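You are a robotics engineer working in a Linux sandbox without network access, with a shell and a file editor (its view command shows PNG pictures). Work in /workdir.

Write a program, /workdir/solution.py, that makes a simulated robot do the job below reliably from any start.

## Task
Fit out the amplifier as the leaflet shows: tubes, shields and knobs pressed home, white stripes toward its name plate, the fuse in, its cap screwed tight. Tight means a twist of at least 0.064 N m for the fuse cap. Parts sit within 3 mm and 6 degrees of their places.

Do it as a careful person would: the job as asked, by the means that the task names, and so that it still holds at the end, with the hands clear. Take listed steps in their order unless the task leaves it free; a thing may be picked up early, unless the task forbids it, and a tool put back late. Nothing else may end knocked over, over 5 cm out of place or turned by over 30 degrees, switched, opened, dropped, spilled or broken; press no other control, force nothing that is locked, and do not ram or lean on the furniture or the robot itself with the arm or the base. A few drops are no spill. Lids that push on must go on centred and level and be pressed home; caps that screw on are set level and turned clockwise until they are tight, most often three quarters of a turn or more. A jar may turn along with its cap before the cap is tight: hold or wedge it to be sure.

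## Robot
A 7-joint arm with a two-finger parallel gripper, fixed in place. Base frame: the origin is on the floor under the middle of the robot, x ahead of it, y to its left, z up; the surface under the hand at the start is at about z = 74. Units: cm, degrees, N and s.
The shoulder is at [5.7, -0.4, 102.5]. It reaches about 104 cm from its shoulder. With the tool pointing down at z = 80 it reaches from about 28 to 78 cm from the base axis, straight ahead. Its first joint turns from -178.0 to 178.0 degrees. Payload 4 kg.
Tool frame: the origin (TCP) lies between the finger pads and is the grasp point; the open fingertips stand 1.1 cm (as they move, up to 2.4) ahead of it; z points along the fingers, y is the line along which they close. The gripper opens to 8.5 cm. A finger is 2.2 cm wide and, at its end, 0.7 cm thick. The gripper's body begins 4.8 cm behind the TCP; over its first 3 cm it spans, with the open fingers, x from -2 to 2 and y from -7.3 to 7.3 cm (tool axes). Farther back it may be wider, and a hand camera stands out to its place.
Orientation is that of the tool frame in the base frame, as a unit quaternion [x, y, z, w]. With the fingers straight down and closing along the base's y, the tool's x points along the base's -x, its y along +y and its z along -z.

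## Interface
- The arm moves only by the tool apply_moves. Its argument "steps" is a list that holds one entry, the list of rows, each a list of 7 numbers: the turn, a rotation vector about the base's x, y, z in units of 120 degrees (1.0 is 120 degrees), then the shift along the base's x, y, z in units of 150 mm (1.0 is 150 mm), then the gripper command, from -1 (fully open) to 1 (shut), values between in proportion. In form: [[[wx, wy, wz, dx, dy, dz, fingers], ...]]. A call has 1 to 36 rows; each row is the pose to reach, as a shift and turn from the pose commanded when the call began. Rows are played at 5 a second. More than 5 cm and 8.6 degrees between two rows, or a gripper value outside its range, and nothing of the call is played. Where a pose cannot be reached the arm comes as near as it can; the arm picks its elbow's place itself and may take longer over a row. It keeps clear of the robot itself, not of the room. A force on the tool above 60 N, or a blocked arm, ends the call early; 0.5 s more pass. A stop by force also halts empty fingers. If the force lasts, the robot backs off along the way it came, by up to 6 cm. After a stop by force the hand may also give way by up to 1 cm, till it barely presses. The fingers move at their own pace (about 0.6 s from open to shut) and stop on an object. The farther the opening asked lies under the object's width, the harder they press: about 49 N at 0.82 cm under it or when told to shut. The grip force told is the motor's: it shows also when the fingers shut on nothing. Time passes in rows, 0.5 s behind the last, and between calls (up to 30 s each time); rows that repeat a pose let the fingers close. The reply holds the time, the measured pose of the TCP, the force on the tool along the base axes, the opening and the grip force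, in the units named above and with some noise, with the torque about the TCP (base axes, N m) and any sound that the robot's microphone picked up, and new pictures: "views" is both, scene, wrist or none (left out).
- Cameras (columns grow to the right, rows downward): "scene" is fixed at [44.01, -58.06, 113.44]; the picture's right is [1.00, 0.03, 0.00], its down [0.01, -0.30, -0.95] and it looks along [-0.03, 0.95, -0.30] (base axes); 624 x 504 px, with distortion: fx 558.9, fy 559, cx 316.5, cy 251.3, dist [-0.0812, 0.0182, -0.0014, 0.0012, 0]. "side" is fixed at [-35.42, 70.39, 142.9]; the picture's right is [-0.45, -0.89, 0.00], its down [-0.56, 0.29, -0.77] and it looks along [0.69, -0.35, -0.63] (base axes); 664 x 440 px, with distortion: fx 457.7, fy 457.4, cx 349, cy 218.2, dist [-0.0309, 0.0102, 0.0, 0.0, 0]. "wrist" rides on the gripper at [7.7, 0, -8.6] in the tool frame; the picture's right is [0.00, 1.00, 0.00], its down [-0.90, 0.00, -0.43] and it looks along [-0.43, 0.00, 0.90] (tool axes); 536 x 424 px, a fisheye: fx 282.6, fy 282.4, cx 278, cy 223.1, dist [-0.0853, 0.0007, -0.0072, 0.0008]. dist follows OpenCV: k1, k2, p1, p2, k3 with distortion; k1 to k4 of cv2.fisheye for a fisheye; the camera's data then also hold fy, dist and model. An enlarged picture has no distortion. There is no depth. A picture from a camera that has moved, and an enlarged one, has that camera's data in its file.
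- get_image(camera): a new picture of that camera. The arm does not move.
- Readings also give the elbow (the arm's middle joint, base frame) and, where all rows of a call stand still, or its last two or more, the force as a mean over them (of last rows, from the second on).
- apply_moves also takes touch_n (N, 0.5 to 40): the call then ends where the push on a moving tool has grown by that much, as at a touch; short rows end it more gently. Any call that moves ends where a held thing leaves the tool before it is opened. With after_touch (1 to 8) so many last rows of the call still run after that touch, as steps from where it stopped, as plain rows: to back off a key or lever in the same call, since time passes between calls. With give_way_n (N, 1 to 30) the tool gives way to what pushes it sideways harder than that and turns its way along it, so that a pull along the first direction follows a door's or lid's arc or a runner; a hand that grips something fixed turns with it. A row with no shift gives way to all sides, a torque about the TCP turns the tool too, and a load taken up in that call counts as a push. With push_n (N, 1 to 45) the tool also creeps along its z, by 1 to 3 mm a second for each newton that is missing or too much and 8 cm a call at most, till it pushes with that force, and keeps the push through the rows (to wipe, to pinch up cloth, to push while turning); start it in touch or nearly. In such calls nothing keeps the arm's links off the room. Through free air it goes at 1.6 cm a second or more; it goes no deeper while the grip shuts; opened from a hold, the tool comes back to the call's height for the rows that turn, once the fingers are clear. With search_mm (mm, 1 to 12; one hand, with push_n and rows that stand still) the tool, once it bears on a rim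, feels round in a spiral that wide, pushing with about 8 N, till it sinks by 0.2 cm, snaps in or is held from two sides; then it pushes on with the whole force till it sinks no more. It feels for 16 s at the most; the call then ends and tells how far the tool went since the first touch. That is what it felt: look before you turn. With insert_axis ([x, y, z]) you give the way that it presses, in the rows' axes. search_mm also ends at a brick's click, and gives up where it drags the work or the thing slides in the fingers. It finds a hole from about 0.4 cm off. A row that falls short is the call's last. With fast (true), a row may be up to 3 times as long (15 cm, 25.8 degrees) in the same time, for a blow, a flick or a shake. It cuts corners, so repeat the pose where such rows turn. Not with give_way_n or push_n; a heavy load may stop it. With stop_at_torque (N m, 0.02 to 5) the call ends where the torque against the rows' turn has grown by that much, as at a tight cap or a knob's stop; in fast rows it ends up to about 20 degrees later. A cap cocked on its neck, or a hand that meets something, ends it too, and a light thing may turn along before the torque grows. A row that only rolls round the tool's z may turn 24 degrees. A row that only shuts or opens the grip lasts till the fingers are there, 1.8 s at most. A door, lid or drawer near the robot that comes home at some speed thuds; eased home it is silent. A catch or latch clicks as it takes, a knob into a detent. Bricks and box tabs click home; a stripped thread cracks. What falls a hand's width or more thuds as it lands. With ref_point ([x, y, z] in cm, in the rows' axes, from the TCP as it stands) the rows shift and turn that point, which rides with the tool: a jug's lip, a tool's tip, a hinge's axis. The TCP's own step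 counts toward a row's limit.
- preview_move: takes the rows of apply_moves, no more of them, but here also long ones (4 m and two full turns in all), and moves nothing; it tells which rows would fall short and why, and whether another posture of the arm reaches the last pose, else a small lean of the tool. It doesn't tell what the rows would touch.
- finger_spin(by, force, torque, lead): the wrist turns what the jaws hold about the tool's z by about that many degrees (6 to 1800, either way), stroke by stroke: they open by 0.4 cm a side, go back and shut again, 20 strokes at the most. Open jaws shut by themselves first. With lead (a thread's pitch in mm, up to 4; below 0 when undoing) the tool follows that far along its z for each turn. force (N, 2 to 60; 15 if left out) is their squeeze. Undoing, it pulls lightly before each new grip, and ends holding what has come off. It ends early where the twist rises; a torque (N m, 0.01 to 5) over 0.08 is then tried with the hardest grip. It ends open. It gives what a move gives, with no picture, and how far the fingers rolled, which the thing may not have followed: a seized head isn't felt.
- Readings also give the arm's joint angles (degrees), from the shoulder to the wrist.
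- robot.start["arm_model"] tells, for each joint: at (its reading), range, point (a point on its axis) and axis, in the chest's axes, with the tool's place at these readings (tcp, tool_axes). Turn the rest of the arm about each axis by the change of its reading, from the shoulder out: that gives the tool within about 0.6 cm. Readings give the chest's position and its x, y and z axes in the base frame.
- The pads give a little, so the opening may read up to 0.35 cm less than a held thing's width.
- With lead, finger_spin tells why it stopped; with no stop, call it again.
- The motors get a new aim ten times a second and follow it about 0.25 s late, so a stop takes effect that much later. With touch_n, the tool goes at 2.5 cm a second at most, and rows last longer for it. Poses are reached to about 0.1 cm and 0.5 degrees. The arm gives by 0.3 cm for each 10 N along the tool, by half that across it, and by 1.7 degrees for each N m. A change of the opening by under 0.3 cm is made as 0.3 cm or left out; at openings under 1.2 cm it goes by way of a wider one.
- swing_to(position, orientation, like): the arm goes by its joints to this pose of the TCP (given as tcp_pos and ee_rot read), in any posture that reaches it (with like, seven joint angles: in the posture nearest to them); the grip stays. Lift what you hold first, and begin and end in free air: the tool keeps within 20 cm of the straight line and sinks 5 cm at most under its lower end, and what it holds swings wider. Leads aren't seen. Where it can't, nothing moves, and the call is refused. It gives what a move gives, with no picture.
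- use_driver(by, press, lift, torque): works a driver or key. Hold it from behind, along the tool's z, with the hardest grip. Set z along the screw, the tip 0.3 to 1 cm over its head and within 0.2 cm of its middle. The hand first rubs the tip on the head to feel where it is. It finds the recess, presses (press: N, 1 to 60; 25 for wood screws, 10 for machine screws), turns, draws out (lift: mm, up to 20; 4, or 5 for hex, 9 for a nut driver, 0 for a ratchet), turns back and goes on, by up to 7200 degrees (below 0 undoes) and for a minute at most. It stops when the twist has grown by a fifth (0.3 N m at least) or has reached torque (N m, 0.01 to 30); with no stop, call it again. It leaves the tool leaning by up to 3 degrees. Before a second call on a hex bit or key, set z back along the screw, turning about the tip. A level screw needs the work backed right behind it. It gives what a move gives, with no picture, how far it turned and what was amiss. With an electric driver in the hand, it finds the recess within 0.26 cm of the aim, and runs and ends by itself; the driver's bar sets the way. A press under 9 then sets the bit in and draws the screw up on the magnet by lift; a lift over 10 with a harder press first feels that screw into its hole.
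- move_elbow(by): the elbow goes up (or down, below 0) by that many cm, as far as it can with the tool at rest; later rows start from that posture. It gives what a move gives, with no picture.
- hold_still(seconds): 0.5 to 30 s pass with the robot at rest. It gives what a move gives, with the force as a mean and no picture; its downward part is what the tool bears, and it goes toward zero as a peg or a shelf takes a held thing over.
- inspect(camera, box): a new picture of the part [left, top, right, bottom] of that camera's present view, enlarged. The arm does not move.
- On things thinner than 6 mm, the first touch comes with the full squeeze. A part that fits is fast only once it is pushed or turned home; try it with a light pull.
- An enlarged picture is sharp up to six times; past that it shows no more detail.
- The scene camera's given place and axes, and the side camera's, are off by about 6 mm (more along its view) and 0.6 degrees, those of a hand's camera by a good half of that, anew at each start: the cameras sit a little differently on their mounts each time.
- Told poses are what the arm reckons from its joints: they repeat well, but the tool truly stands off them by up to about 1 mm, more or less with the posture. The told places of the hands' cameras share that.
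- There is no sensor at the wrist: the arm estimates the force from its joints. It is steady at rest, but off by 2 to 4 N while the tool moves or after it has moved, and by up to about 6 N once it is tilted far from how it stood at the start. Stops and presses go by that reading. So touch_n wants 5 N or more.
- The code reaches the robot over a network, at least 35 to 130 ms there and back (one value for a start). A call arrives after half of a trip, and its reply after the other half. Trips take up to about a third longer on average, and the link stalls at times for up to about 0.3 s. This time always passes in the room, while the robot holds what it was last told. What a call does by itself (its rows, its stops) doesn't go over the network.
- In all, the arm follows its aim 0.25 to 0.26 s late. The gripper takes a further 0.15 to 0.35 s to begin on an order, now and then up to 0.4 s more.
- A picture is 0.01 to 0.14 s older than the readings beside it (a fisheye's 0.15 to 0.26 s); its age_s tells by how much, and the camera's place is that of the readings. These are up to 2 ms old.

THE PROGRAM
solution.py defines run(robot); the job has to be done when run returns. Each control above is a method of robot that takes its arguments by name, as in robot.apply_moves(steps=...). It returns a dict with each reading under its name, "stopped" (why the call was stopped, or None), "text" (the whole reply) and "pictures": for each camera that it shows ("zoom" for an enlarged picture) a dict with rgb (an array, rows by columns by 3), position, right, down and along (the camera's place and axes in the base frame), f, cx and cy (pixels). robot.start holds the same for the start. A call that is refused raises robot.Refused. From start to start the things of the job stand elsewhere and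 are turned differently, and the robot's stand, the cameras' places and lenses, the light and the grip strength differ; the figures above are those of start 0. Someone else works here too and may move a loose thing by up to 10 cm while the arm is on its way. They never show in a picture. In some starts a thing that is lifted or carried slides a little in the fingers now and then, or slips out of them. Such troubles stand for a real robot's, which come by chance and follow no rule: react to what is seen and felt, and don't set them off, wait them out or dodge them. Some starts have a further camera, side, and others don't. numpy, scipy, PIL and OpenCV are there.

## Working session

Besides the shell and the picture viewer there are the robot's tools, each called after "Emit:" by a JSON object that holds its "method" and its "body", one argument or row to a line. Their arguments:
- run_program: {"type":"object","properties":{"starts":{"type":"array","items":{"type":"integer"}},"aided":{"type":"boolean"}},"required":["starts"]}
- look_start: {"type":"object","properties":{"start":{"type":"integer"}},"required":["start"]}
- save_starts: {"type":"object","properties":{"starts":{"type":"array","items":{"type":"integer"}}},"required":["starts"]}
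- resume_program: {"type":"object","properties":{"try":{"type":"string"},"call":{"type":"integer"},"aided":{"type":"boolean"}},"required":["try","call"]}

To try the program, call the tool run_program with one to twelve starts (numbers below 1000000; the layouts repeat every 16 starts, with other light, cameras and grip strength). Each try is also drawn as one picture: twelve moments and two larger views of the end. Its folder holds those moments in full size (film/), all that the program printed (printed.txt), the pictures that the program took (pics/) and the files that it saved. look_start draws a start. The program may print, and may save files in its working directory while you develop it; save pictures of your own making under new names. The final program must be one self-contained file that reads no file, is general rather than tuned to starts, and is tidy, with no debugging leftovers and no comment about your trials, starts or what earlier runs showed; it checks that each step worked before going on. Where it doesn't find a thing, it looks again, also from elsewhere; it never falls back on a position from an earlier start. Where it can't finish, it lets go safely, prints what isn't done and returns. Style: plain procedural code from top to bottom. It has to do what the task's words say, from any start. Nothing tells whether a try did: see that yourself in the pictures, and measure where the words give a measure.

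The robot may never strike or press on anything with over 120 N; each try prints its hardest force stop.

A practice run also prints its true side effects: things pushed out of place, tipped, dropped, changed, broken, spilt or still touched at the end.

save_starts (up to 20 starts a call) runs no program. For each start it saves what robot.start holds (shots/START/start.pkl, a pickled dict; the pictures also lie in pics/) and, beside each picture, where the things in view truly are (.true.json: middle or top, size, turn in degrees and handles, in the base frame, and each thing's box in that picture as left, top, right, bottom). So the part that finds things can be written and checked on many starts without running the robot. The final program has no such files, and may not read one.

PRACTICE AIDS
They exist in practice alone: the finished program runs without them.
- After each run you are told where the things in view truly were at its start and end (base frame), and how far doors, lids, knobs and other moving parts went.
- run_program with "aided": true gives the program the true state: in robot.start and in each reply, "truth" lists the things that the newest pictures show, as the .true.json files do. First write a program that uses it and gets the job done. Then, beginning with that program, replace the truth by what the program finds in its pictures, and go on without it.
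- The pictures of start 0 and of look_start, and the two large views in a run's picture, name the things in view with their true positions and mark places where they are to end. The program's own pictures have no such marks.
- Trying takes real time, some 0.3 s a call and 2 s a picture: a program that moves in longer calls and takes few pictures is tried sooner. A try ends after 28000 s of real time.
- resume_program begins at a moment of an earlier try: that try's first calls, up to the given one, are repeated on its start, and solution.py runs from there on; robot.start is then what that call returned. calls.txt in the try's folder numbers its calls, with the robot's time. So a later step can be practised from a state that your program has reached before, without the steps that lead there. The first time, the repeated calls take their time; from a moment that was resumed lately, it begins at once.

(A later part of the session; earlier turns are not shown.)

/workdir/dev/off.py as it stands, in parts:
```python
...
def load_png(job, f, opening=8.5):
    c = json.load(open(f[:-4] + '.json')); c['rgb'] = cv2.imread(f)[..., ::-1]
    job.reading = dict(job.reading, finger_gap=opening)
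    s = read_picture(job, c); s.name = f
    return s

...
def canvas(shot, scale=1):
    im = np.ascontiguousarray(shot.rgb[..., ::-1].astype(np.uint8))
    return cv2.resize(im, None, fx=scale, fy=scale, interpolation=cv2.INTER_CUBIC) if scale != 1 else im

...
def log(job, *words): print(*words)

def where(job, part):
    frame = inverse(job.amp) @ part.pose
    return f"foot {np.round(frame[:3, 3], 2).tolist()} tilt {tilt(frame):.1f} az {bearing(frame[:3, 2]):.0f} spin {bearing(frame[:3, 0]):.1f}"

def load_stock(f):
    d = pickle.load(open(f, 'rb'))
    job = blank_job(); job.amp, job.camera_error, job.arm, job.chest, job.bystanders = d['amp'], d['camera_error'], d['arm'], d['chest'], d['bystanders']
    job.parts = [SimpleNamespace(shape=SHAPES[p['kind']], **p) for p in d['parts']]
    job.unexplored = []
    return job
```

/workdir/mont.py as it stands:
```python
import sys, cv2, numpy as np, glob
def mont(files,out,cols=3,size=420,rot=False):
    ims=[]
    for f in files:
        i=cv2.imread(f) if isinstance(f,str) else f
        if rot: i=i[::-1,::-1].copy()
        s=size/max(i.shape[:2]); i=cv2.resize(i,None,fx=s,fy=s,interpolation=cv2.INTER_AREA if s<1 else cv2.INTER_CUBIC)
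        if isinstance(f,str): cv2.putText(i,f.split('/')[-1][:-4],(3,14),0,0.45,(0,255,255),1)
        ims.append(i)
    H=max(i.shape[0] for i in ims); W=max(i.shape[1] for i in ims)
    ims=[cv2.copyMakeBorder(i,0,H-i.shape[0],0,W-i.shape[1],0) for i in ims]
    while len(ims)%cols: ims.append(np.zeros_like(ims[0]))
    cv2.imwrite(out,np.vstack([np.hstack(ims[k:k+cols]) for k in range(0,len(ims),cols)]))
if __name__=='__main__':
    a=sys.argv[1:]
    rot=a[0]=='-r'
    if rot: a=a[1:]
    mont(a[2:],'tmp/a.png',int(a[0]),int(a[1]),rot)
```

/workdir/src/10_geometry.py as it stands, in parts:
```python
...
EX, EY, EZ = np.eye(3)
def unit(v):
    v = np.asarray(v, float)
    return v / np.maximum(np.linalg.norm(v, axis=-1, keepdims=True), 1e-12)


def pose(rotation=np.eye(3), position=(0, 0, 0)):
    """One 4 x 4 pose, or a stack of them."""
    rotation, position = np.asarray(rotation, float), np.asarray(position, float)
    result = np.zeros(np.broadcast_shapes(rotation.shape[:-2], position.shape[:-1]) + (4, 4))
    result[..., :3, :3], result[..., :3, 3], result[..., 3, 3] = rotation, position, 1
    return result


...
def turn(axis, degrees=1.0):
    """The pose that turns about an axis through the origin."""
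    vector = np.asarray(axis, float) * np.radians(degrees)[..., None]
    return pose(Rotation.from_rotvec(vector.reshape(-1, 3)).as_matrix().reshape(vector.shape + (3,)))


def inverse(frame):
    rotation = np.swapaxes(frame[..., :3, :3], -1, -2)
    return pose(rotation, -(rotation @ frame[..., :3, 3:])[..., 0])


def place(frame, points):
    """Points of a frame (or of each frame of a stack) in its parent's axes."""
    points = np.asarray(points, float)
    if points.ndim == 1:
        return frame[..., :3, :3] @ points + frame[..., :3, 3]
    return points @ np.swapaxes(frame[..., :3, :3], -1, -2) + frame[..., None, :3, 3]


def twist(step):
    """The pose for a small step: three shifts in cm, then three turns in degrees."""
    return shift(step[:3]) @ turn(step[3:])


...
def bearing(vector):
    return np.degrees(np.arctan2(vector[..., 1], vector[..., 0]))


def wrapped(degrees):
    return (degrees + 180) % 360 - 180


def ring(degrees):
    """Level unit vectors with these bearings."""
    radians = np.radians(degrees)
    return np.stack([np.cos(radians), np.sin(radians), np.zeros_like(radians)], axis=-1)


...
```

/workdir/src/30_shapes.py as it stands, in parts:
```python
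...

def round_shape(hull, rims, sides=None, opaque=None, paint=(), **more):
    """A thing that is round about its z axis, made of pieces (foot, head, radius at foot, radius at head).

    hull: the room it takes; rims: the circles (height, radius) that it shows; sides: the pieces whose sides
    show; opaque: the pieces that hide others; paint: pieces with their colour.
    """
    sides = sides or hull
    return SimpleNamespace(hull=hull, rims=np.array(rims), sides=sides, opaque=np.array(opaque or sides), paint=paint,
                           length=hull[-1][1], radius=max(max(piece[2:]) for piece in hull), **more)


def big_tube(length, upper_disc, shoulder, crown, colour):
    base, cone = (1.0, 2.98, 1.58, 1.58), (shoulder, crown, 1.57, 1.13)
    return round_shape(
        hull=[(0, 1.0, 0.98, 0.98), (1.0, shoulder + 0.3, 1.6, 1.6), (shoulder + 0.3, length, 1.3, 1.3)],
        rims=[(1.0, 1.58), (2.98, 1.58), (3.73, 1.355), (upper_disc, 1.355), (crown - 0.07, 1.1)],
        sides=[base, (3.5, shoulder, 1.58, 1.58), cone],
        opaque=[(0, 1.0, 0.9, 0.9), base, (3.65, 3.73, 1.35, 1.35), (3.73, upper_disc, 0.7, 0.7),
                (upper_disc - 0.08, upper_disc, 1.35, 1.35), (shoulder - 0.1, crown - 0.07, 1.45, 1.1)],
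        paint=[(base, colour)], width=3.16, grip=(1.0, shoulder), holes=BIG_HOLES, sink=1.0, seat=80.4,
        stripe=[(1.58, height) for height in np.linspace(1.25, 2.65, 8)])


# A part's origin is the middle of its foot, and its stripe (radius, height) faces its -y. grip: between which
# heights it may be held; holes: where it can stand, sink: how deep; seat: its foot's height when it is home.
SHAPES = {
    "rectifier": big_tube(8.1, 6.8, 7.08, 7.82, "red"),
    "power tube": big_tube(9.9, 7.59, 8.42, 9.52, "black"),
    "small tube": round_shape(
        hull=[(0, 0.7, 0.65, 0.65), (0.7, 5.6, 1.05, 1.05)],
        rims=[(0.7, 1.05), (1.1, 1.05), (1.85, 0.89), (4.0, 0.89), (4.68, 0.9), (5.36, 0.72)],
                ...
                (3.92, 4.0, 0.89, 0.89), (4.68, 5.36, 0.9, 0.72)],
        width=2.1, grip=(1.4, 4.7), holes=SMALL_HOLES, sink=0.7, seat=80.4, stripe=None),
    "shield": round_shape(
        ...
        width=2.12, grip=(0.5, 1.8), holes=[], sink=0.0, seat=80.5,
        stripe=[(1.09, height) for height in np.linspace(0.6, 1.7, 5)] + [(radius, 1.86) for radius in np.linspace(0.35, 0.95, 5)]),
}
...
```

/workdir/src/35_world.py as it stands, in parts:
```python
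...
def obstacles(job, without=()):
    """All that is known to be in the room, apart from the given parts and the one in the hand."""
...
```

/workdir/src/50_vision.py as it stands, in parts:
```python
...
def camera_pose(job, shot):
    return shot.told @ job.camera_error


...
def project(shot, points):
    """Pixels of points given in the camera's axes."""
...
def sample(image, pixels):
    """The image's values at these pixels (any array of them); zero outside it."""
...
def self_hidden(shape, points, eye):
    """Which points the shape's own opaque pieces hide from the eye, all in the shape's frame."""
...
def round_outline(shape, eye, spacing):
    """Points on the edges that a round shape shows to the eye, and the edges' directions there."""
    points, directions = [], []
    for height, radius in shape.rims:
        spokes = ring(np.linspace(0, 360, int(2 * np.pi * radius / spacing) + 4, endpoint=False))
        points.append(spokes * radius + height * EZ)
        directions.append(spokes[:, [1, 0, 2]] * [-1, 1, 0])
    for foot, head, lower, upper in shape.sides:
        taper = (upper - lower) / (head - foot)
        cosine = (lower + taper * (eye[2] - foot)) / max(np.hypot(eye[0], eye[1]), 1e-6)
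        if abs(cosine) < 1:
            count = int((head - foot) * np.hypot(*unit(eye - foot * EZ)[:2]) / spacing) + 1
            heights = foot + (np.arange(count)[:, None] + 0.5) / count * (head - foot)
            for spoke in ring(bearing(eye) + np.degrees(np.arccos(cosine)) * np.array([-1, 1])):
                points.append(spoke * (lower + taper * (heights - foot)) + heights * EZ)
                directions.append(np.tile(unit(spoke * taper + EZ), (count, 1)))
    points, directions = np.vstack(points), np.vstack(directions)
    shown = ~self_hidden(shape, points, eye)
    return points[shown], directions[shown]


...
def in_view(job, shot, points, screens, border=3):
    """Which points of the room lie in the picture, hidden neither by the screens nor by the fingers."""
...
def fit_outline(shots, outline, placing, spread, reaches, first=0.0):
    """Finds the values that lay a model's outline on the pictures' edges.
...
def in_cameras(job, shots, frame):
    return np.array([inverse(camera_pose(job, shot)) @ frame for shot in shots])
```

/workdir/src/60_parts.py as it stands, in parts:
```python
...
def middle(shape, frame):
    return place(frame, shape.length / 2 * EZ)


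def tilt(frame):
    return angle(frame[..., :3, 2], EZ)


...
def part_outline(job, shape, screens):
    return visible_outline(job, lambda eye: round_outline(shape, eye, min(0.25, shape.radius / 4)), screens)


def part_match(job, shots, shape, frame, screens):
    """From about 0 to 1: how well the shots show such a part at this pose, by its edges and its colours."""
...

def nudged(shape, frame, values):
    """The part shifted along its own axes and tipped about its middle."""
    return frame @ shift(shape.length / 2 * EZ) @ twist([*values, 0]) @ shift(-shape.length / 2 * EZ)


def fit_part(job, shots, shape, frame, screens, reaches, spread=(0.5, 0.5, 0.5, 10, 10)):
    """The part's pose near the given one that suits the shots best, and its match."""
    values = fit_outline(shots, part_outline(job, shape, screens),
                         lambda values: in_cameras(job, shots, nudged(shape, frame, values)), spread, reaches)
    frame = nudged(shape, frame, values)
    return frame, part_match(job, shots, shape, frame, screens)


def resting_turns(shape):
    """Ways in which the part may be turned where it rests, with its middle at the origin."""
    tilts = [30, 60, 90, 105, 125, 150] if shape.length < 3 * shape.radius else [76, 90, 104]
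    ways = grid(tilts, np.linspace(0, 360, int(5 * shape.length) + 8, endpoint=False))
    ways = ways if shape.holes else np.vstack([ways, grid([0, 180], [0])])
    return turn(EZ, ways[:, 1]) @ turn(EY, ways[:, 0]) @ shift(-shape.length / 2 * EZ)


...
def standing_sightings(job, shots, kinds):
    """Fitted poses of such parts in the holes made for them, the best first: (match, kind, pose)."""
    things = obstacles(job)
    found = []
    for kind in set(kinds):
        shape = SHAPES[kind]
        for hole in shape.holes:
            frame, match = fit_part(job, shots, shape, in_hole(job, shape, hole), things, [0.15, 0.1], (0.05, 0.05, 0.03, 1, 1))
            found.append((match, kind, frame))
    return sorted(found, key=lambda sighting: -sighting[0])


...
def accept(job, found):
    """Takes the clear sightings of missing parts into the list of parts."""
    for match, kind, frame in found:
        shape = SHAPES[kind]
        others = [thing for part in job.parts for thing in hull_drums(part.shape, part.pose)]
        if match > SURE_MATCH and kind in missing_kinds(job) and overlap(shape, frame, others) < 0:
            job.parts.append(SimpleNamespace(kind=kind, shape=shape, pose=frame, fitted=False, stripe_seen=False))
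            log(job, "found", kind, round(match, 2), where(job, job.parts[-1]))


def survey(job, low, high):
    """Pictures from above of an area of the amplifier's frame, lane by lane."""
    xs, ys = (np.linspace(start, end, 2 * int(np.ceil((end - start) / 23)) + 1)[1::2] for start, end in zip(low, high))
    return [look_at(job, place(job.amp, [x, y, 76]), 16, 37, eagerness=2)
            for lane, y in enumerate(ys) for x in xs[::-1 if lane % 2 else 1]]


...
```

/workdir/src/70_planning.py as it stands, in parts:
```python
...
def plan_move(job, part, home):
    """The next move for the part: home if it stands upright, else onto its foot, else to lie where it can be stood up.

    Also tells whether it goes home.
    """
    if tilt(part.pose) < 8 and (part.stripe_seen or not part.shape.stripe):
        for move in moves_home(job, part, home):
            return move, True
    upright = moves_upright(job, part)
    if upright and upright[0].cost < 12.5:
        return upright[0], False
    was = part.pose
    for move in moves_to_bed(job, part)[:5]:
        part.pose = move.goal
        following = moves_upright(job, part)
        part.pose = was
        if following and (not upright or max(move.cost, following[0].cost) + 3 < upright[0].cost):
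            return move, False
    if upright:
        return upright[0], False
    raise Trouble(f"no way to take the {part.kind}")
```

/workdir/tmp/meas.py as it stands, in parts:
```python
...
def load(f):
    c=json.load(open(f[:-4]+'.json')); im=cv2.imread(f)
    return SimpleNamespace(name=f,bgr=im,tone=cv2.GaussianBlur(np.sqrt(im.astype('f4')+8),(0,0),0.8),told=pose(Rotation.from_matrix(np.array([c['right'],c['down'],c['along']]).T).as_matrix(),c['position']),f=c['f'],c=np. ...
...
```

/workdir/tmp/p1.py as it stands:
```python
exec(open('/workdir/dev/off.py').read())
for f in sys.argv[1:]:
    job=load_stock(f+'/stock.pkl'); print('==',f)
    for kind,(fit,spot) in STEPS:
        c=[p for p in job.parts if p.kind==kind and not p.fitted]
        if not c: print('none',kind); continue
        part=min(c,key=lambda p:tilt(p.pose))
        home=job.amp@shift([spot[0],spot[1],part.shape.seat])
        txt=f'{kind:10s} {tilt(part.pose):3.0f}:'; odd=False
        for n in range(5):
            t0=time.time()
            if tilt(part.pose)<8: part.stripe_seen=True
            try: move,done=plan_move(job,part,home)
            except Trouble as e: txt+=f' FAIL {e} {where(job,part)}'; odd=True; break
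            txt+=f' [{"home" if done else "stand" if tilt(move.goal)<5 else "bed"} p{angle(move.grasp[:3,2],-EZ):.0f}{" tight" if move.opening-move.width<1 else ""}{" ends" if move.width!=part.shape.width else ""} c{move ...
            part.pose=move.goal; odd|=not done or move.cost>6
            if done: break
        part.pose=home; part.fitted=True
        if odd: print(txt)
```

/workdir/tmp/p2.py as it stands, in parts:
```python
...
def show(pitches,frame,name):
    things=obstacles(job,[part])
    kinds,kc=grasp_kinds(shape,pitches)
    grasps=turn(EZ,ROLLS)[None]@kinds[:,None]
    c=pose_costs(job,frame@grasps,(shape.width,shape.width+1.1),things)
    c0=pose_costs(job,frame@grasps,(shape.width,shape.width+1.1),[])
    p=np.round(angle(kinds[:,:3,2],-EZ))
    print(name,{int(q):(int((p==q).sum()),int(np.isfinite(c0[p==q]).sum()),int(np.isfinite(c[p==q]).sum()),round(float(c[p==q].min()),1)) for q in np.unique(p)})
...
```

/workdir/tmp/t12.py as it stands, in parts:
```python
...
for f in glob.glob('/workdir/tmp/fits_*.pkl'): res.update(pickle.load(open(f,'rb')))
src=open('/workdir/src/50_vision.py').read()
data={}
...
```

View /workdir/tmp/a.png

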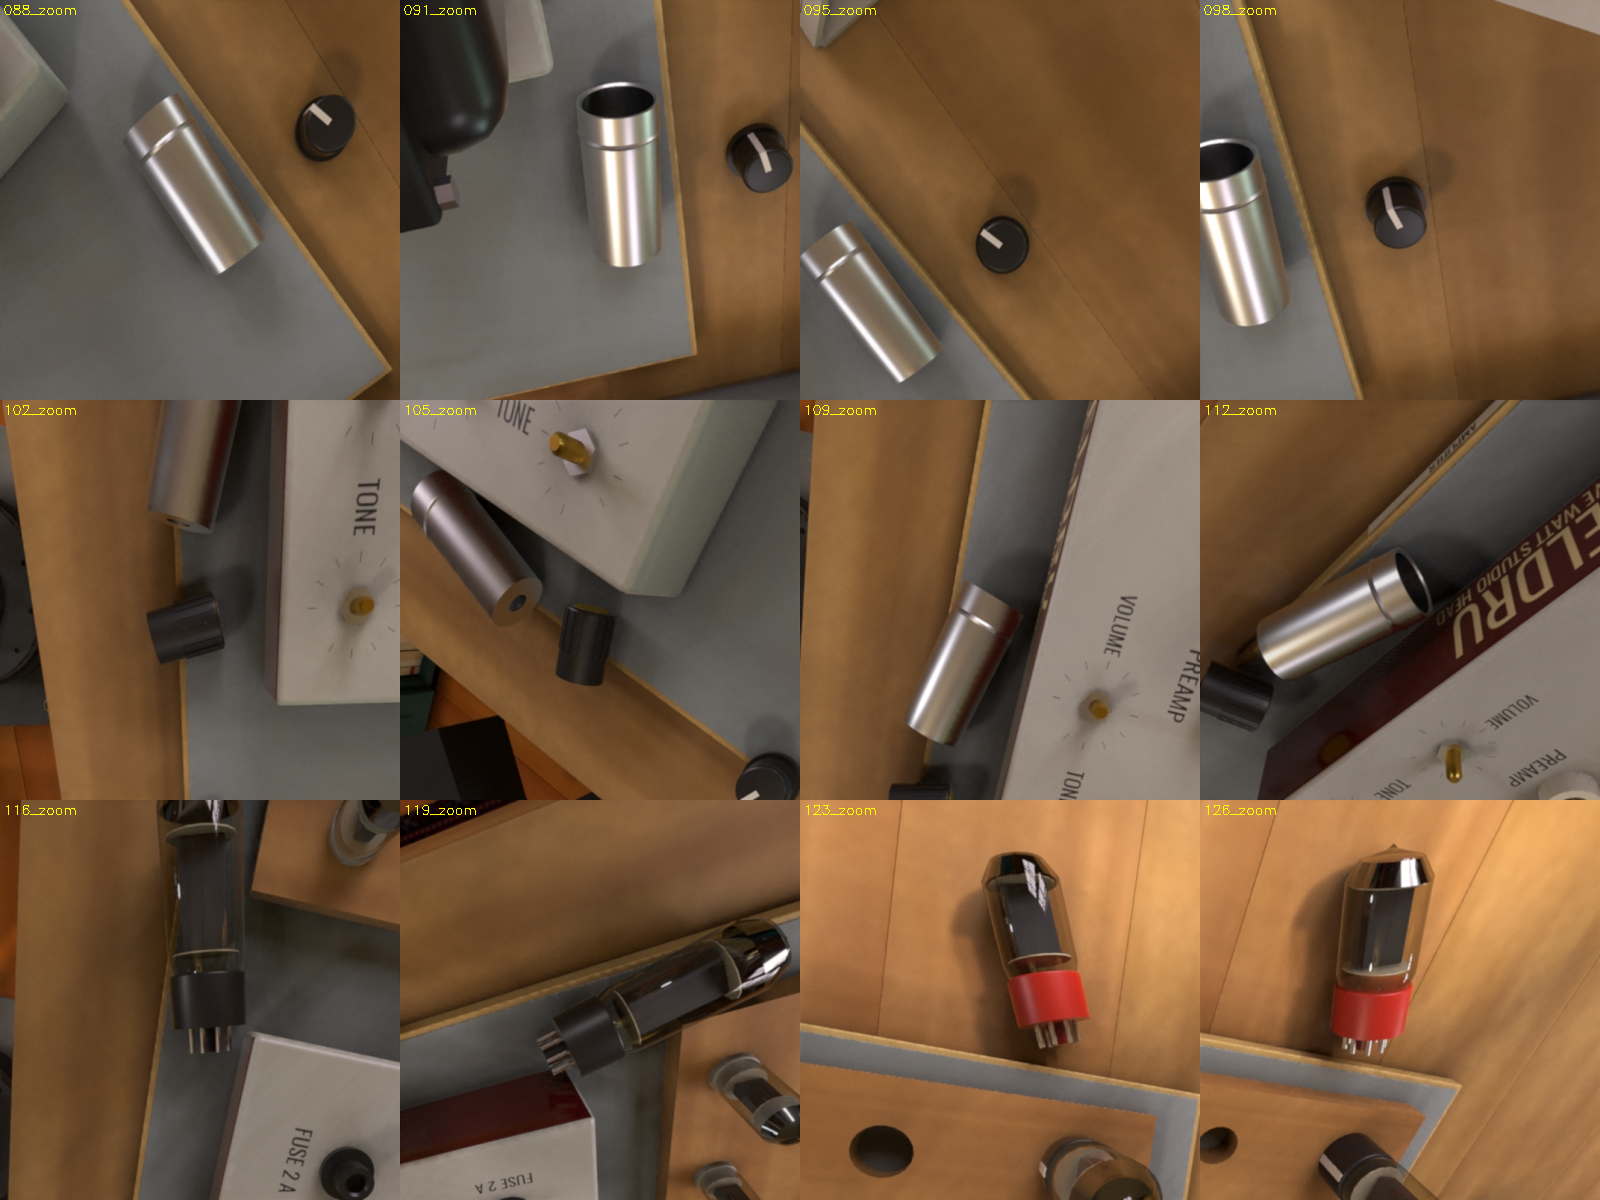

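```bash
cd /workdir && cat > src/65_stripes.py <<'EOF'
# ---------------------------------------------------------------- stripes

SPINS = np.arange(0, 360, 2)


def whiteness_round(job, shot, shape, frame, screens):
    """For each spin of the part: how white the shot is where its stripe would then be, and how well it shows there."""
    radius, height = np.array(shape.stripe).T[..., None]
    spokes = ring(SPINS - 90)[:, None]
    points = (spokes * radius + height * EZ).reshape(-1, 3)
    normals = np.where(height > shape.length, EZ, spokes).reshape(-1, 3)
    seen = inverse(camera_pose(job, shot)) @ frame
    eye = inverse(seen)[:3, 3]
    weight = np.maximum(np.sum(normals * unit(eye - points), axis=1) - 0.15, 0)
    weight *= in_view(job, shot, place(frame, points), screens) & ~self_hidden(shape, points, eye)
    white = sample(shot.rgb.min(axis=2), project(shot, place(seen, points))) / np.percentile(shot.rgb.max(axis=2), 70)
    weight, white = weight.reshape(len(SPINS), -1), white.reshape(len(SPINS), -1)
    return np.sum(weight * white, axis=1) / (weight.sum(axis=1) + 1e-6), weight.mean(axis=1)


def find_stripe(job, shots, shape, frame, screens):
    """By how much the stripe is spun from where this pose has it, and whether it was seen.

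    A stripe that was not seen is taken to be in the middle of the side that the shots don't show.
    """
    total, weights, offsets = np.zeros(len(SPINS)), np.zeros(len(SPINS)), np.zeros(len(SPINS))
    for shot in shots:
        here, _ = fit_part(job, [shot], shape, frame, screens, [0.12, 0.08, 0.06], (0.1, 0.1, 0.1, 1, 1))
        white, weight = whiteness_round(job, shot, shape, here, screens)
        side = round(np.degrees(0.3 / np.mean(shape.stripe, axis=0)[0]) / 2)
        weight = np.minimum(weight, 3 * np.minimum(np.roll(weight, side), np.roll(weight, -side)))
        ridge = white - np.maximum(np.roll(white, side), np.roll(white, -side))
        around = np.arange(-side, side + 1)
        window = white[(np.arange(len(SPINS))[:, None] + around) % len(SPINS)]
        window = np.clip((window - white[:, None]) / np.maximum(ridge, 0.01)[:, None] + 0.7, 0, 0.4)
        offsets += weight ** 2 * 2 * (window @ around) / window.sum(axis=1)
        total, weights = total + weight ** 2 * ridge, weights + weight ** 2
    ridge = total / (weights + 0.005)
    best = np.argmax(ridge)
    job.ridge = np.round(ridge[best], 2), np.round(np.max(ridge[np.abs(wrapped(SPINS - SPINS[best])) > 25]), 2), np.round(np.sqrt(weights[best]), 2)
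    if ridge[best] > 0.2:
        return wrapped(SPINS[best] + offsets[best] / weights[best]), True
    return wrapped(SPINS[np.argmin(ndimage.gaussian_filter1d(np.sqrt(weights), 20, mode="wrap"))]), False


EOF
cat > tmp/s1.py <<'EOF'
exec(open('/workdir/dev/off.py').read())
for f in sys.argv[1:]:
    k=int(re.search(r'start(\d+)',f).group(1))
    job=load_stock(f+'/stock.pkl')
    truth=pickle.load(open(f'runs/010_start{k}/survey.pkl','rb'))['truth'] if k>3 else {}
    files=sorted(glob.glob(f+'/pics/*zoom.png'))
    shots=[load_png(job,x) for x in files[19:]]
    for part in job.parts:
        if not part.shape.stripe: continue
        c=middle(part.shape,part.pose)
        S=[s for s in shots if in_view(job,s,c[None],[],border=60)[0] and np.linalg.norm(s.told[:3,3]-c)<30][:3]
        if not S: continue
        spin,seen=find_stripe(job,S,part.shape,part.pose,obstacles(job,[part]))
        P=part.pose@turn(EZ,spin)
        t=min(truth.values(),key=lambda t:np.linalg.norm(c-t['centre'])) if truth else {}
        err=wrapped(bearing(P[:3,0])-t['yaw']) if t and tilt(P)<10 else np.nan
        print(k,f'{part.kind:10s} tilt {tilt(P):3.0f} n{len(S)} seen {seen:d} ridge {[float(x) for x in job.ridge]} err {err:.1f} stripe z {-P[2,1]:.2f}')
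EOF
python3 -c "
import pickle;d=pickle.load(open('/workdir/runs/010_start4/survey.pkl','rb'));print(list(d['truth'].values())[1])"
(python3 tmp/s1.py runs/011_start{0,1,2,3,4,5,6} > tmp/o1.txt 2>&1 &) ; python3 tmp/s1.py runs/012_start{8,9,10,11,12,13,14,15} > tmp/o2.txt 2>&1; sleep 2; cat tmp/o1.txt tmp/o2.txt
```

```text
{'name': 'rectifier tube', 'centre': [4.5, 76.5, 75.6], 'size': [3.2, 3.1, 8.1], 'yaw': 121.0, 'tilt': 90, 'foot_top_z': [73.4, 77.8]}
0 knob       tilt   0 n2 seen 1 ridge [0.6, 0.01, 0.56] err nan stripe z 0.01
0 rectifier  tilt  90 n2 seen 0 ridge [0.14, 0.0, 0.87] err nan stripe z -1.00
0 knob       tilt   1 n3 seen 1 ridge [0.8, 0.05, 0.66] err nan stripe z -0.01
1 knob       tilt   1 n3 seen 1 ridge [0.91, 0.01, 0.67] err nan stripe z -0.01
1 knob       tilt   5 n2 seen 1 ridge [0.89, 0.01, 0.55] err nan stripe z 0.09
1 rectifier  tilt  90 n2 seen 0 ridge [0.13, 0.03, 0.92] err nan stripe z -1.00
2 knob       tilt   1 n2 seen 1 ridge [0.85, 0.06, 0.54] err nan stripe z 0.02
2 knob       tilt   1 n3 seen 1 ridge [1.03, 0.05, 0.69] err nan stripe z 0.00
2 rectifier  tilt  90 n2 seen 1 ridge [0.55, 0.16, 0.88] err nan stripe z 0.86
2 power tube tilt  89 n3 seen 0 ridge [0.11, 0.03, 1.23] err nan stripe z -1.00
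3 knob       tilt   1 n2 seen 1 ridge [0.91, 0.01, 0.52] err nan stripe z 0.01
3 knob       tilt   1 n3 seen 1 ridge [0.78, 0.0, 0.79] err nan stripe z -0.01
3 power tube tilt  91 n2 seen 0 ridge [0.14, 0.01, 0.89] err nan stripe z -0.95
3 rectifier  tilt  90 n2 seen 0 ridge [0.1, 0.01, 1.03] err nan stripe z -0.93
4 knob       tilt  98 n2 seen 1 ridge [1.01, 0.1, 0.25] err nan stripe z 0.28
4 knob       tilt   1 n2 seen 1 ridge [0.73, 0.01, 0.59] err -2.8 stripe z -0.00
4 rectifier  tilt  89 n2 seen 1 ridge [0.27, 0.15, 0.71] err nan stripe z 0.81
4 power tube tilt  89 n2 seen 0 ridge [0.17, 0.02, 0.97] err nan stripe z -0.96
5 knob       tilt   1 n3 seen 0 ridge [0.02, 0.01, 0.79] err -6.0 stripe z 0.01
5 knob       tilt 100 n3 seen 0 ridge [0.17, 0.01, 0.58] err nan stripe z -0.98
5 rectifier  tilt  89 n2 seen 1 ridge [0.26, 0.15, 0.29] err nan stripe z 0.53
6 knob       tilt   1 n2 seen 1 ridge [0.75, 0.01, 0.62] err -2.2 stripe z -0.01
6 knob       tilt   1 n2 seen 1 ridge [0.71, 0.01, 0.57] err 2.5 stripe z 0.01
6 power tube tilt  89 n2 seen 0 ridge [0.05, 0.01, 0.71] err nan stripe z -0.99
6 rectifier  tilt  90 n2 seen 0 ridge [0.11, 0.1, 0.86] err nan stripe z -1.00
8 power tube tilt   0 n1 seen 0 ridge [0.01, 0.0, 0.16] err -91.9 stripe z 0.00
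8 knob       tilt   0 n2 seen 1 ridge [0.75, 0.02, 0.62] err -1.3 stripe z 0.00
8 knob       tilt   1 n2 seen 1 ridge [0.85, 0.01, 0.54] err -2.0 stripe z 0.00
8 power tube tilt  89 n2 seen 0 ridge [0.01, 0.0, 0.93] err nan stripe z -0.95
8 rectifier  tilt  90 n3 seen 0 ridge [0.02, 0.0, 1.32] err nan stripe z -0.99
9 power tube tilt   0 n1 seen 1 ridge [0.38, 0.01, 0.28] err 1.1 stripe z 0.00
9 knob       tilt   1 n2 seen 1 ridge [0.65, 0.02, 0.53] err 1.3 stripe z -0.01
9 knob       tilt   5 n2 seen 1 ridge [0.78, 0.02, 0.54] err -3.7 stripe z -0.09
9 power tube tilt  91 n2 seen 0 ridge [0.06, 0.03, 1.06] err nan stripe z -0.99
9 rectifier  tilt  91 n2 seen 1 ridge [0.23, 0.04, 0.74] err nan stripe z 0.91
10 power tube tilt   0 n1 seen 0 ridge [0.0, 0.0, 0.16] err -101.8 stripe z 0.00
10 knob       tilt   1 n3 seen 1 ridge [0.9, -0.02, 0.62] err 0.6 stripe z -0.02
10 knob       tilt   1 n2 seen 1 ridge [0.66, 0.03, 0.54] err -0.4 stripe z 0.01
10 power tube tilt  89 n2 seen 0 ridge [0.06, 0.06, 0.9] err nan stripe z -0.98
10 rectifier  tilt  90 n2 seen 0 ridge [0.0, 0.0, 0.95] err nan stripe z -1.00
11 knob       tilt   1 n2 seen 1 ridge [0.77, 0.02, 0.54] err 2.8 stripe z 0.01
11 knob       tilt   1 n2 seen 1 ridge [0.69, 0.04, 0.54] err 2.2 stripe z 0.01
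11 power tube tilt  89 n2 seen 0 ridge [0.03, 0.02, 0.83] err nan stripe z -0.93
11 rectifier  tilt  89 n2 seen 0 ridge [0.03, 0.0, 0.61] err nan stripe z -0.98
12 power tube tilt   0 n1 seen 0 ridge [0.0, 0.0, 0.3] err -15.9 stripe z -0.00
12 knob       tilt   1 n3 seen 1 ridge [0.82, 0.0, 0.64] err -0.2 stripe z -0.01
12 knob       tilt   1 n2 seen 1 ridge [0.67, 0.01, 0.53] err -0.7 stripe z -0.01
12 power tube tilt  90 n2 seen 0 ridge [0.13, 0.02, 0.65] err nan stripe z -0.99
12 rectifier  tilt  94 n2 seen 0 ridge [0.1, 0.03, 0.83] err nan stripe z -1.00
13 knob       tilt   1 n2 seen 1 ridge [0.69, 0.01, 0.63] err -0.5 stripe z -0.01
13 power tube tilt  90 n2 seen 0 ridge [0.03, 0.01, 1.05] err nan stripe z -0.94
13 rectifier  tilt  90 n2 seen 0 ridge [0.13, 0.0, 0.9] err nan stripe z -0.98
13 knob       tilt  32 n2 seen 1 ridge [0.77, 0.04, 0.39] err nan stripe z -0.15
14 knob       tilt   1 n2 seen 1 ridge [0.7, -0.01, 0.53] err -0.9 stripe z -0.01
14 knob       tilt  24 n2 seen 0 ridge [0.04, -0.01, 0.59] err nan stripe z -0.40
14 rectifier  tilt  89 n2 seen 1 ridge [0.57, 0.04, 0.28] err nan stripe z 0.21
14 power tube tilt  90 n3 seen 0 ridge [0.07, 0.04, 1.18] err nan stripe z -1.00
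15 knob       tilt   1 n2 seen 1 ridge [0.72, 0.0, 0.53] err 0.1 stripe z -0.01
15 knob       tilt   1 n3 seen 1 ridge [0.85, 0.04, 0.79] err 0.2 stripe z 0.01
15 power tube tilt  76 n3 seen 0 ridge [0.05, 0.01, 1.15] err nan stripe z -0.95
15 rectifier  tilt  89 n2 seen 0 ridge [0.06, 0.04, 0.86] err nan stripe z -1.00
```

```bash
cd /workdir && python3 - <<'EOF'
s=open('src/60_parts.py').read()
old=s[s.index('def nudged'):s.index('def resting_turns')]
new='''def fit_part(job, shots, shape, frame, screens, reaches, spread=(0.5, 0.5, 0.5, 10, 10, 10), axes=np.eye(4)):
    """The part's pose near the given one that suits the shots best, and its match.

    spread tells how far it may have shifted along, and turned about, these axes through its middle.
    """
    pivot = pose(axes[:3, :3], middle(shape, frame))
    local = inverse(pivot) @ frame
    values = fit_outline(shots, part_outline(job, shape, screens),
                         lambda values: in_cameras(job, shots, pivot @ twist(values) @ local), spread, reaches)
    frame = pivot @ twist(values) @ local
    return frame, part_match(job, shots, shape, frame, screens)


'''
s=s.replace(old,new).replace("(0.05, 0.05, 0.03, 1, 1))","(0.05, 0.05, 0.03, 1, 1, 1))")
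open('src/60_parts.py','w').write(s)
s=open('src/65_stripes.py').read()
s=s.replace("(0.1, 0.1, 0.1, 1, 1))","(0.1, 0.1, 0.1, 1, 1, 1))")
open('src/65_stripes.py','w').write(s)
EOF
cat > tmp/s2.py <<'EOF'
exec(open('/workdir/dev/off.py').read())
ims=[]
for f,kind in (('runs/011_start4','rectifier'),('runs/011_start5','rectifier'),('runs/012_start9','rectifier'),('runs/011_start4','power tube'),('runs/011_start0','rectifier'),('runs/011_start2','rectifier'),('runs/011_start5','knob'),('runs/012_start9','knob')):
    job=load_stock(f+'/stock.pkl')
    shots=[load_png(job,x) for x in sorted(glob.glob(f+'/pics/*zoom.png'))[19:]]
    part=[p for p in job.parts if p.kind==kind][-1]
    c=place(part.pose,[0,0,2 if kind!='knob' else 1])
    S=[s for s in shots if in_view(job,s,c[None],[],border=60)[0] and np.linalg.norm(s.told[:3,3]-c)<30][-2:]
    for s in S:
        u=project(s,place(inverse(camera_pose(job,s)),c)).astype(int); r=90 if kind!='knob' else 55
        ims.append(cv2.resize(cv2.getRectSubPix(canvas(s),(2*r,2*r),(float(u[0]),float(u[1]))),(300,300),interpolation=cv2.INTER_CUBIC))
ims+= [np.zeros_like(ims[0])]*(-len(ims)%4)
cv2.imwrite('tmp/a.png',np.vstack([np.hstack(ims[i:i+4]) for i in range(0,len(ims),4)]))
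EOF
python3 tmp/s2.py
```

```text
(no output)
```

View /workdir/tmp/a.png

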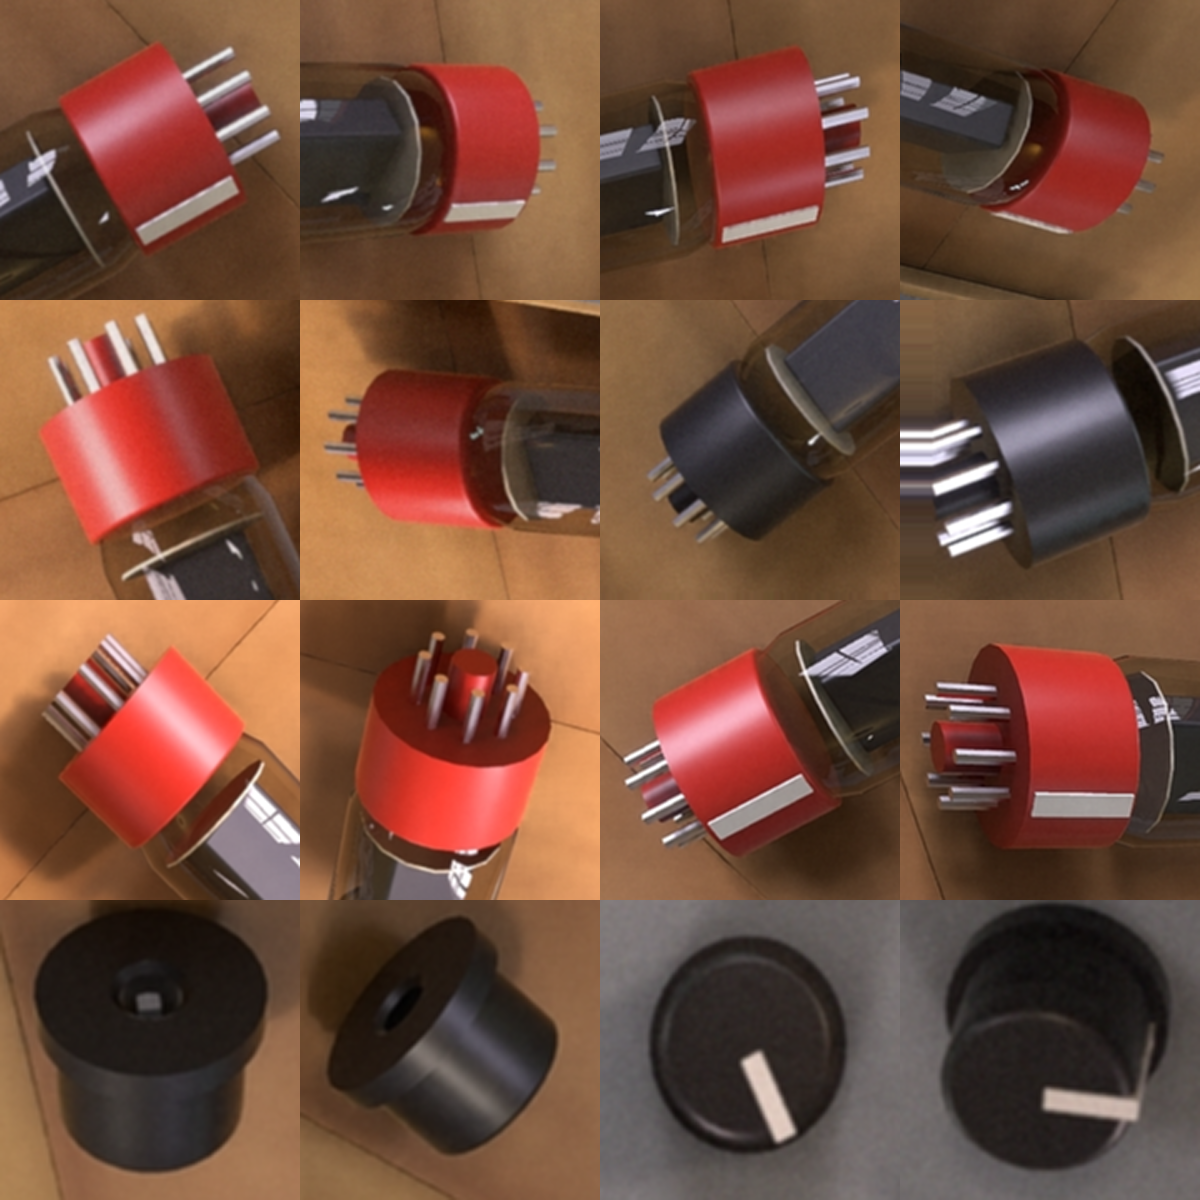

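```bash
cd /workdir && python3 - <<'EOF'
s=open('src/30_shapes.py').read()
s=s.replace('''def round_shape(hull, rims, sides=None, opaque=None, paint=(), **more):''','''def round_shape(hull, rims, sides=None, opaque=None, paint=(), stripe=None, **more):''')
s=s.replace('''opaque=np.array(opaque or sides), paint=paint,
                           length=hull[-1][1], radius=max(max(piece[2:]) for piece in hull), **more)
''','''opaque=np.array(opaque or sides), paint=paint,
                           length=hull[-1][1], radius=max(max(piece[2:]) for piece in hull), stripe=stripe,
                           stripe_seen=False, **more)


def stripe_along(corners, width):
    """A stripe on a part's -y side through these corners (radius, height): its points, directions and normals."""
    corners = np.array([[0, -radius, height] for radius, height in corners])
    points = np.vstack([np.linspace(start, end, 13)[2:-2] for start, end in zip(corners, corners[1:])])
    directions = np.repeat(unit(np.diff(corners, axis=0)), 9, axis=0)
    return SimpleNamespace(points=points, directions=directions, normals=np.cross(EX, directions), width=width)
''')
s=s.replace("stripe=[(1.58, height) for height in np.linspace(1.25, 2.65, 8)])","stripe=stripe_along([(1.62, 1.1), (1.62, 2.88)], 0.4))")
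s=s.replace("stripe=[(1.09, height) for height in np.linspace(0.6, 1.7, 5)] + [(radius, 1.86) for radius in np.linspace(0.35, 0.95, 5)]),","stripe=stripe_along([(1.09, 0.42), (1.09, 1.86), (0.08, 1.86)], 0.24)),")
s=s.replace(", stripe=None),","),").replace("and its stripe (radius, height) faces its -y","and its stripe faces its -y")
open('src/30_shapes.py','w').write(s)

s=open('src/50_vision.py').read()
s=s.replace('''    points, directions = np.vstack(points), np.vstack(directions)
    shown = ~self_hidden''','''    if shape.stripe_seen:
        facing = np.sum(shape.stripe.normals * unit(eye - shape.stripe.points), axis=1) > 0.25
        points += [shape.stripe.points[facing] + side * shape.stripe.width * EX for side in (-0.5, 0.5)]
        directions += [shape.stripe.directions[facing]] * 2
    points, directions = np.vstack(points), np.vstack(directions)
    shown = ~self_hidden''')
open('src/50_vision.py','w').write(s)

s=open('src/60_parts.py').read()
s=s.replace(", fitted=False, stripe_seen=False))",", fitted=False))")
open('src/60_parts.py','w').write(s)
s=open('src/70_planning.py').read()
s=s.replace("(part.stripe_seen or","(part.shape.stripe_seen or")
open('src/70_planning.py','w').write(s)
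EOF
cat > src/65_stripes.py <<'EOF'
# ---------------------------------------------------------------- stripes

SPINS = np.arange(0, 360, 2)


def stripe_contrast(job, shot, shape, frame, screens):
    """For each spin of the part: how much whiter the shot is on its stripe than beside it, and how well that shows."""
    stripe = shape.stripe
    lines = stripe.points + np.multiply.outer([-0.85, -0.25, 0.25, 0.85], stripe.width * EX)[:, None]
    points = place(turn(EZ, SPINS), lines.reshape(-1, 3)).reshape(-1, 3)
    normals = place(turn(EZ, SPINS), np.tile(stripe.normals, (4, 1))).reshape(-1, 3)
    seen = inverse(camera_pose(job, shot)) @ frame
    eye = inverse(seen)[:3, 3]
    weight = np.maximum(np.sum(normals * unit(eye - points), axis=1) - 0.2, 0)
    weight *= in_view(job, shot, place(frame, points), screens) & ~self_hidden(shape, points, eye)
    white = np.log(sample(shot.rgb.min(axis=2), project(shot, place(seen, points))) + 15)
    weight, white = weight.reshape(len(SPINS), 4, -1).min(axis=1), white.reshape(len(SPINS), 4, -1)
    contrast = white[:, 1:3].min(axis=1) - white[:, ::3].max(axis=1)
    return np.sum(weight * contrast, axis=1), weight.sum(axis=1)


def find_stripe(job, shots, part, screens):
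    """Spins the part's pose to where the shots show its stripe, or else to the middle of the side that they don't show."""
    shape = SHAPES[part.kind]
    contrast, weight = np.sum([stripe_contrast(job, shot, shape, part.pose, screens) for shot in shots], axis=0)
    contrast = ndimage.gaussian_filter1d(contrast / (weight + 0.5), 1, mode="wrap")
    hidden = -ndimage.gaussian_filter1d(weight, 20, mode="wrap")
    seen = contrast.max() > 0.3
    job.ridge = np.round([contrast.max(), np.max(contrast[np.abs(wrapped(SPINS - SPINS[np.argmax(contrast)])) > 25]), weight[np.argmax(contrast)]], 2)
    part.shape = SimpleNamespace(**{**vars(shape), "stripe_seen": seen})
    part.pose = part.pose @ turn(EZ, SPINS[np.argmax(contrast if seen else hidden)])
    if seen:
        part.pose, _ = fit_part(job, shots, part.shape, part.pose, screens, [0.1, 0.08, 0.06], (0.1, 0.1, 0.1, 2, 2, 5))


EOF
python3 - <<'EOF'
s=open('/workdir/dev/off.py').read()
s=s.replace("job.parts = [SimpleNamespace(shape=SHAPES[p['kind']], **p) for p in d['parts']]","job.parts = [SimpleNamespace(shape=SHAPES[p['kind']], kind=p['kind'], pose=p['pose'], fitted=p['fitted']) for p in d['parts']]")
open('/workdir/dev/off.py','w').write(s)
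s=open('/workdir/tmp/s1.py').read()
s=s.replace("""spin,seen=find_stripe(job,S,part.shape,part.pose,obstacles(job,[part]))
        P=part.pose@turn(EZ,spin)""","""find_stripe(job,S,part,obstacles(job,[part])); P=part.pose; seen=int(part.shape.stripe_seen)""")
s=s.replace("print(k,f'{part.kind:10s} tilt {tilt(P):3.0f} n{len(S)} seen {seen:d} ridge {[float(x) for x in job.ridge]} err {err:.1f} stripe z {-P[2,1]:.2f}')","print(f'{k}{part.kind[:3]} t{tilt(P):.0f} {job.ridge}'+(f' err {err:.1f}' if seen and err==err else ''),end='; ')")
open('/workdir/tmp/s1.py','w').write(s)
s=open('/workdir/tmp/p1.py').read()
s=s.replace("part.stripe_seen=True","part.shape=SimpleNamespace(**{**vars(part.shape),'stripe_seen':bool(part.shape.stripe)})")
open('/workdir/tmp/p1.py','w').write(s)
EOF
(python3 tmp/s1.py runs/011_start{0,1,2,3,4,5,6} > tmp/o1.txt 2>&1 &) ; python3 tmp/s1.py runs/012_start{8,9,10,11,12,13,14,15} > tmp/o2.txt 2>&1; sleep 2; cat tmp/o1.txt tmp/o2.txt
```

```text
0kno t1 [ 0.96 -0.02 12.73]; 0rec t90 [0.15 0.   9.9 ]; 0kno t0 [ 1.22 -0.05 18.84]; 1kno t0 [ 0.97 -0.03 19.35]; 1kno t5 [ 0.99 -0.01 13.11]; 1rec t90 [ 0.07  0.05 10.61]; 2kno t1 [ 1.07 -0.03 12.72]; 2kno t1 [ 1.29 -0.01 19.98]; 2rec t90 [ 0.97  0.18 10.2 ]; 2pow t89 [ 0.1   0.07 17.25]; 3kno t1 [ 1.03 -0.01 12.2 ]; 3kno t1 [ 1.07 -0.03 22.62]; 3pow t91 [ 0.01  0.   10.1 ]; 3rec t90 [ 0.17  0.05 12.18]; 4kno t98 [0.73 0.01 4.35]; 4kno t0 [ 1.05 -0.02 13.59] err -2.3; 4rec t89 [0.79 0.13 7.13]; 4pow t89 [ 0.08  0.03 11.5 ]; 5kno t0 [1.04 0.   2.2 ] err -7.5; 5kno t100 [ 0.09  0.02 16.49]; 5rec t89 [0.82 0.15 2.92]; 6kno t1 [ 1.05 -0.03 14.54] err -1.1; 6kno t1 [ 1.01 -0.03 13.26] err 1.9; 6pow t89 [0.06 0.   7.53]; 6rec t90 [0.13 0.12 9.95]; 8pow t0 [0. 0. 0.]; 8kno t0 [ 1.09 -0.04 14.39] err 0.0; 8kno t1 [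 1.11 -0.02 12.72] err -1.9; 8pow t89 [ 0.01  0.   11.22]; 8rec t90 [ 0.    0.   18.66]; 9pow t0 [0.64 0.   2.09] err 4.1; 9kno t1 [ 0.94 -0.05 12.27] err 1.7; 9kno t4 [ 0.78 -0.03 12.75] err -4.2; 9pow t91 [ 0.07  0.   12.43]; 9rec t91 [0.15 0.   7.69]; 10pow t0 [0. 0. 0.]; 10kno t1 [ 0.85 -0.04 17.82] err 0.5; 10kno t1 [ 0.91 -0.03 12.72] err -0.3; 10pow t89 [0.04 0.   7.18]; 10rec t90 [0. 0. 0.]; 11kno t1 [ 1.16 -0.02 12.7 ] err 3.2; 11kno t1 [ 1.17 -0.02 12.82] err 2.4; 11pow t89 [0.04 0.   9.41]; 11rec t89 [0.  0.  0.2]; 12pow t0 [0. 0. 0.]; 12kno t1 [ 1.   -0.03 18.24] err -0.0; 12kno t1 [ 1.25 -0.02 12.54] err -0.8; 12pow t90 [0.13 0.   7.08]; 12rec t94 [0.12 0.   9.56]; 13kno t1 [ 1.   -0.03 14.71] err -1.4; 13pow t90 [ 0.01  0.   12.49]; 13rec t90 [0.04 0.   0.45]; 13kno t32 [ 0.75 -0.03  8.48]; 14kno t1 [ 0.96 -0.03 12.6 ] err 0.3; 14kno t24 [-0.05 -0.06 14.17]; 14rec t89 [0.66 0.06 2.75]; 14pow t90 [ 0.07  0.02 16.84]; 15kno t1 [ 1.09 -0.05 12.58] err 0.7; 15kno t1 [ 1.18 -0.05 22.53] err 0.3; 15pow t76 [0. 0. 0.]; 15rec t89 [0. 0. 0.]; 
```

```bash
cd /workdir && cat >> dev/off.py <<'EOF'

def overlay(job, shot, shape, frame, size=400, span=None, screens=(), centre=None):
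    c = middle(shape, frame) if centre is None else centre
    local = place(inverse(camera_pose(job, shot)), c); u = project(shot, local)
    r = max(8, int((span or (max(shape.length / 2, shape.radius) + 0.7)) * shot.focus[0] / local[2])); k = size / (2 * r)
    M = np.array([[k, 0, size / 2 - k * u[0]], [0, k, size / 2 - k * u[1]]])
    im = cv2.warpAffine(canvas(shot), M, (size, size), flags=cv2.INTER_CUBIC)
    seen = in_cameras(job, [shot], frame)[0]
    pts, _ = part_outline(job, shape, list(screens))(shot, seen)
    for p in project(shot, place(seen, pts)) if len(pts) else ():
        cv2.circle(im, tuple(np.round((M[:, :2] @ p + M[:, 2]) * 16).astype(int).tolist()), 18, (0, 255, 0), -1, cv2.LINE_AA, 4)
    return im

def sheet(ims, cols=4, out='/workdir/tmp/a.png'):
    ims = list(ims) + [np.zeros_like(ims[0])] * (-len(ims) % cols)
    cv2.imwrite(out, np.vstack([np.hstack(ims[i:i + cols]) for i in range(0, len(ims), cols)]))
EOF
cat > tmp/s3.py <<'EOF'
exec(open('/workdir/dev/off.py').read())
ims=[]
for f in ('runs/012_start11','runs/012_start9'):
    job=load_stock(f+'/stock.pkl')
    shots=[load_png(job,x) for x in sorted(glob.glob(f+'/pics/*zoom.png'))[19:]]
    for part in job.parts:
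        if part.kind!='knob': continue
        c=middle(part.shape,part.pose)
        S=[s for s in shots if in_view(job,s,c[None],[],border=60)[0] and np.linalg.norm(s.told[:3,3]-c)<30][:2]
        find_stripe(job,S,part,[]); print(where(job,part), bearing(part.pose[:3,0]))
        ims+=[overlay(job,s,part.shape,part.pose) for s in S]
sheet(ims)
EOF
python3 tmp/s3.py
```

```text
foot [35.38, -8.53, 75.24] tilt 0.9 az 124 spin -6.9 -96.79072281372838
foot [24.53, 18.97, 73.95] tilt 0.6 az 140 spin 19.4 -70.56427241075511
foot [27.8, 7.5, 75.2] tilt 0.6 az 101 spin -164.4 105.71702709714975
foot [30.48, -2.77, 75.16] tilt 4.4 az -131 spin -48.5 -138.36064785843715
```

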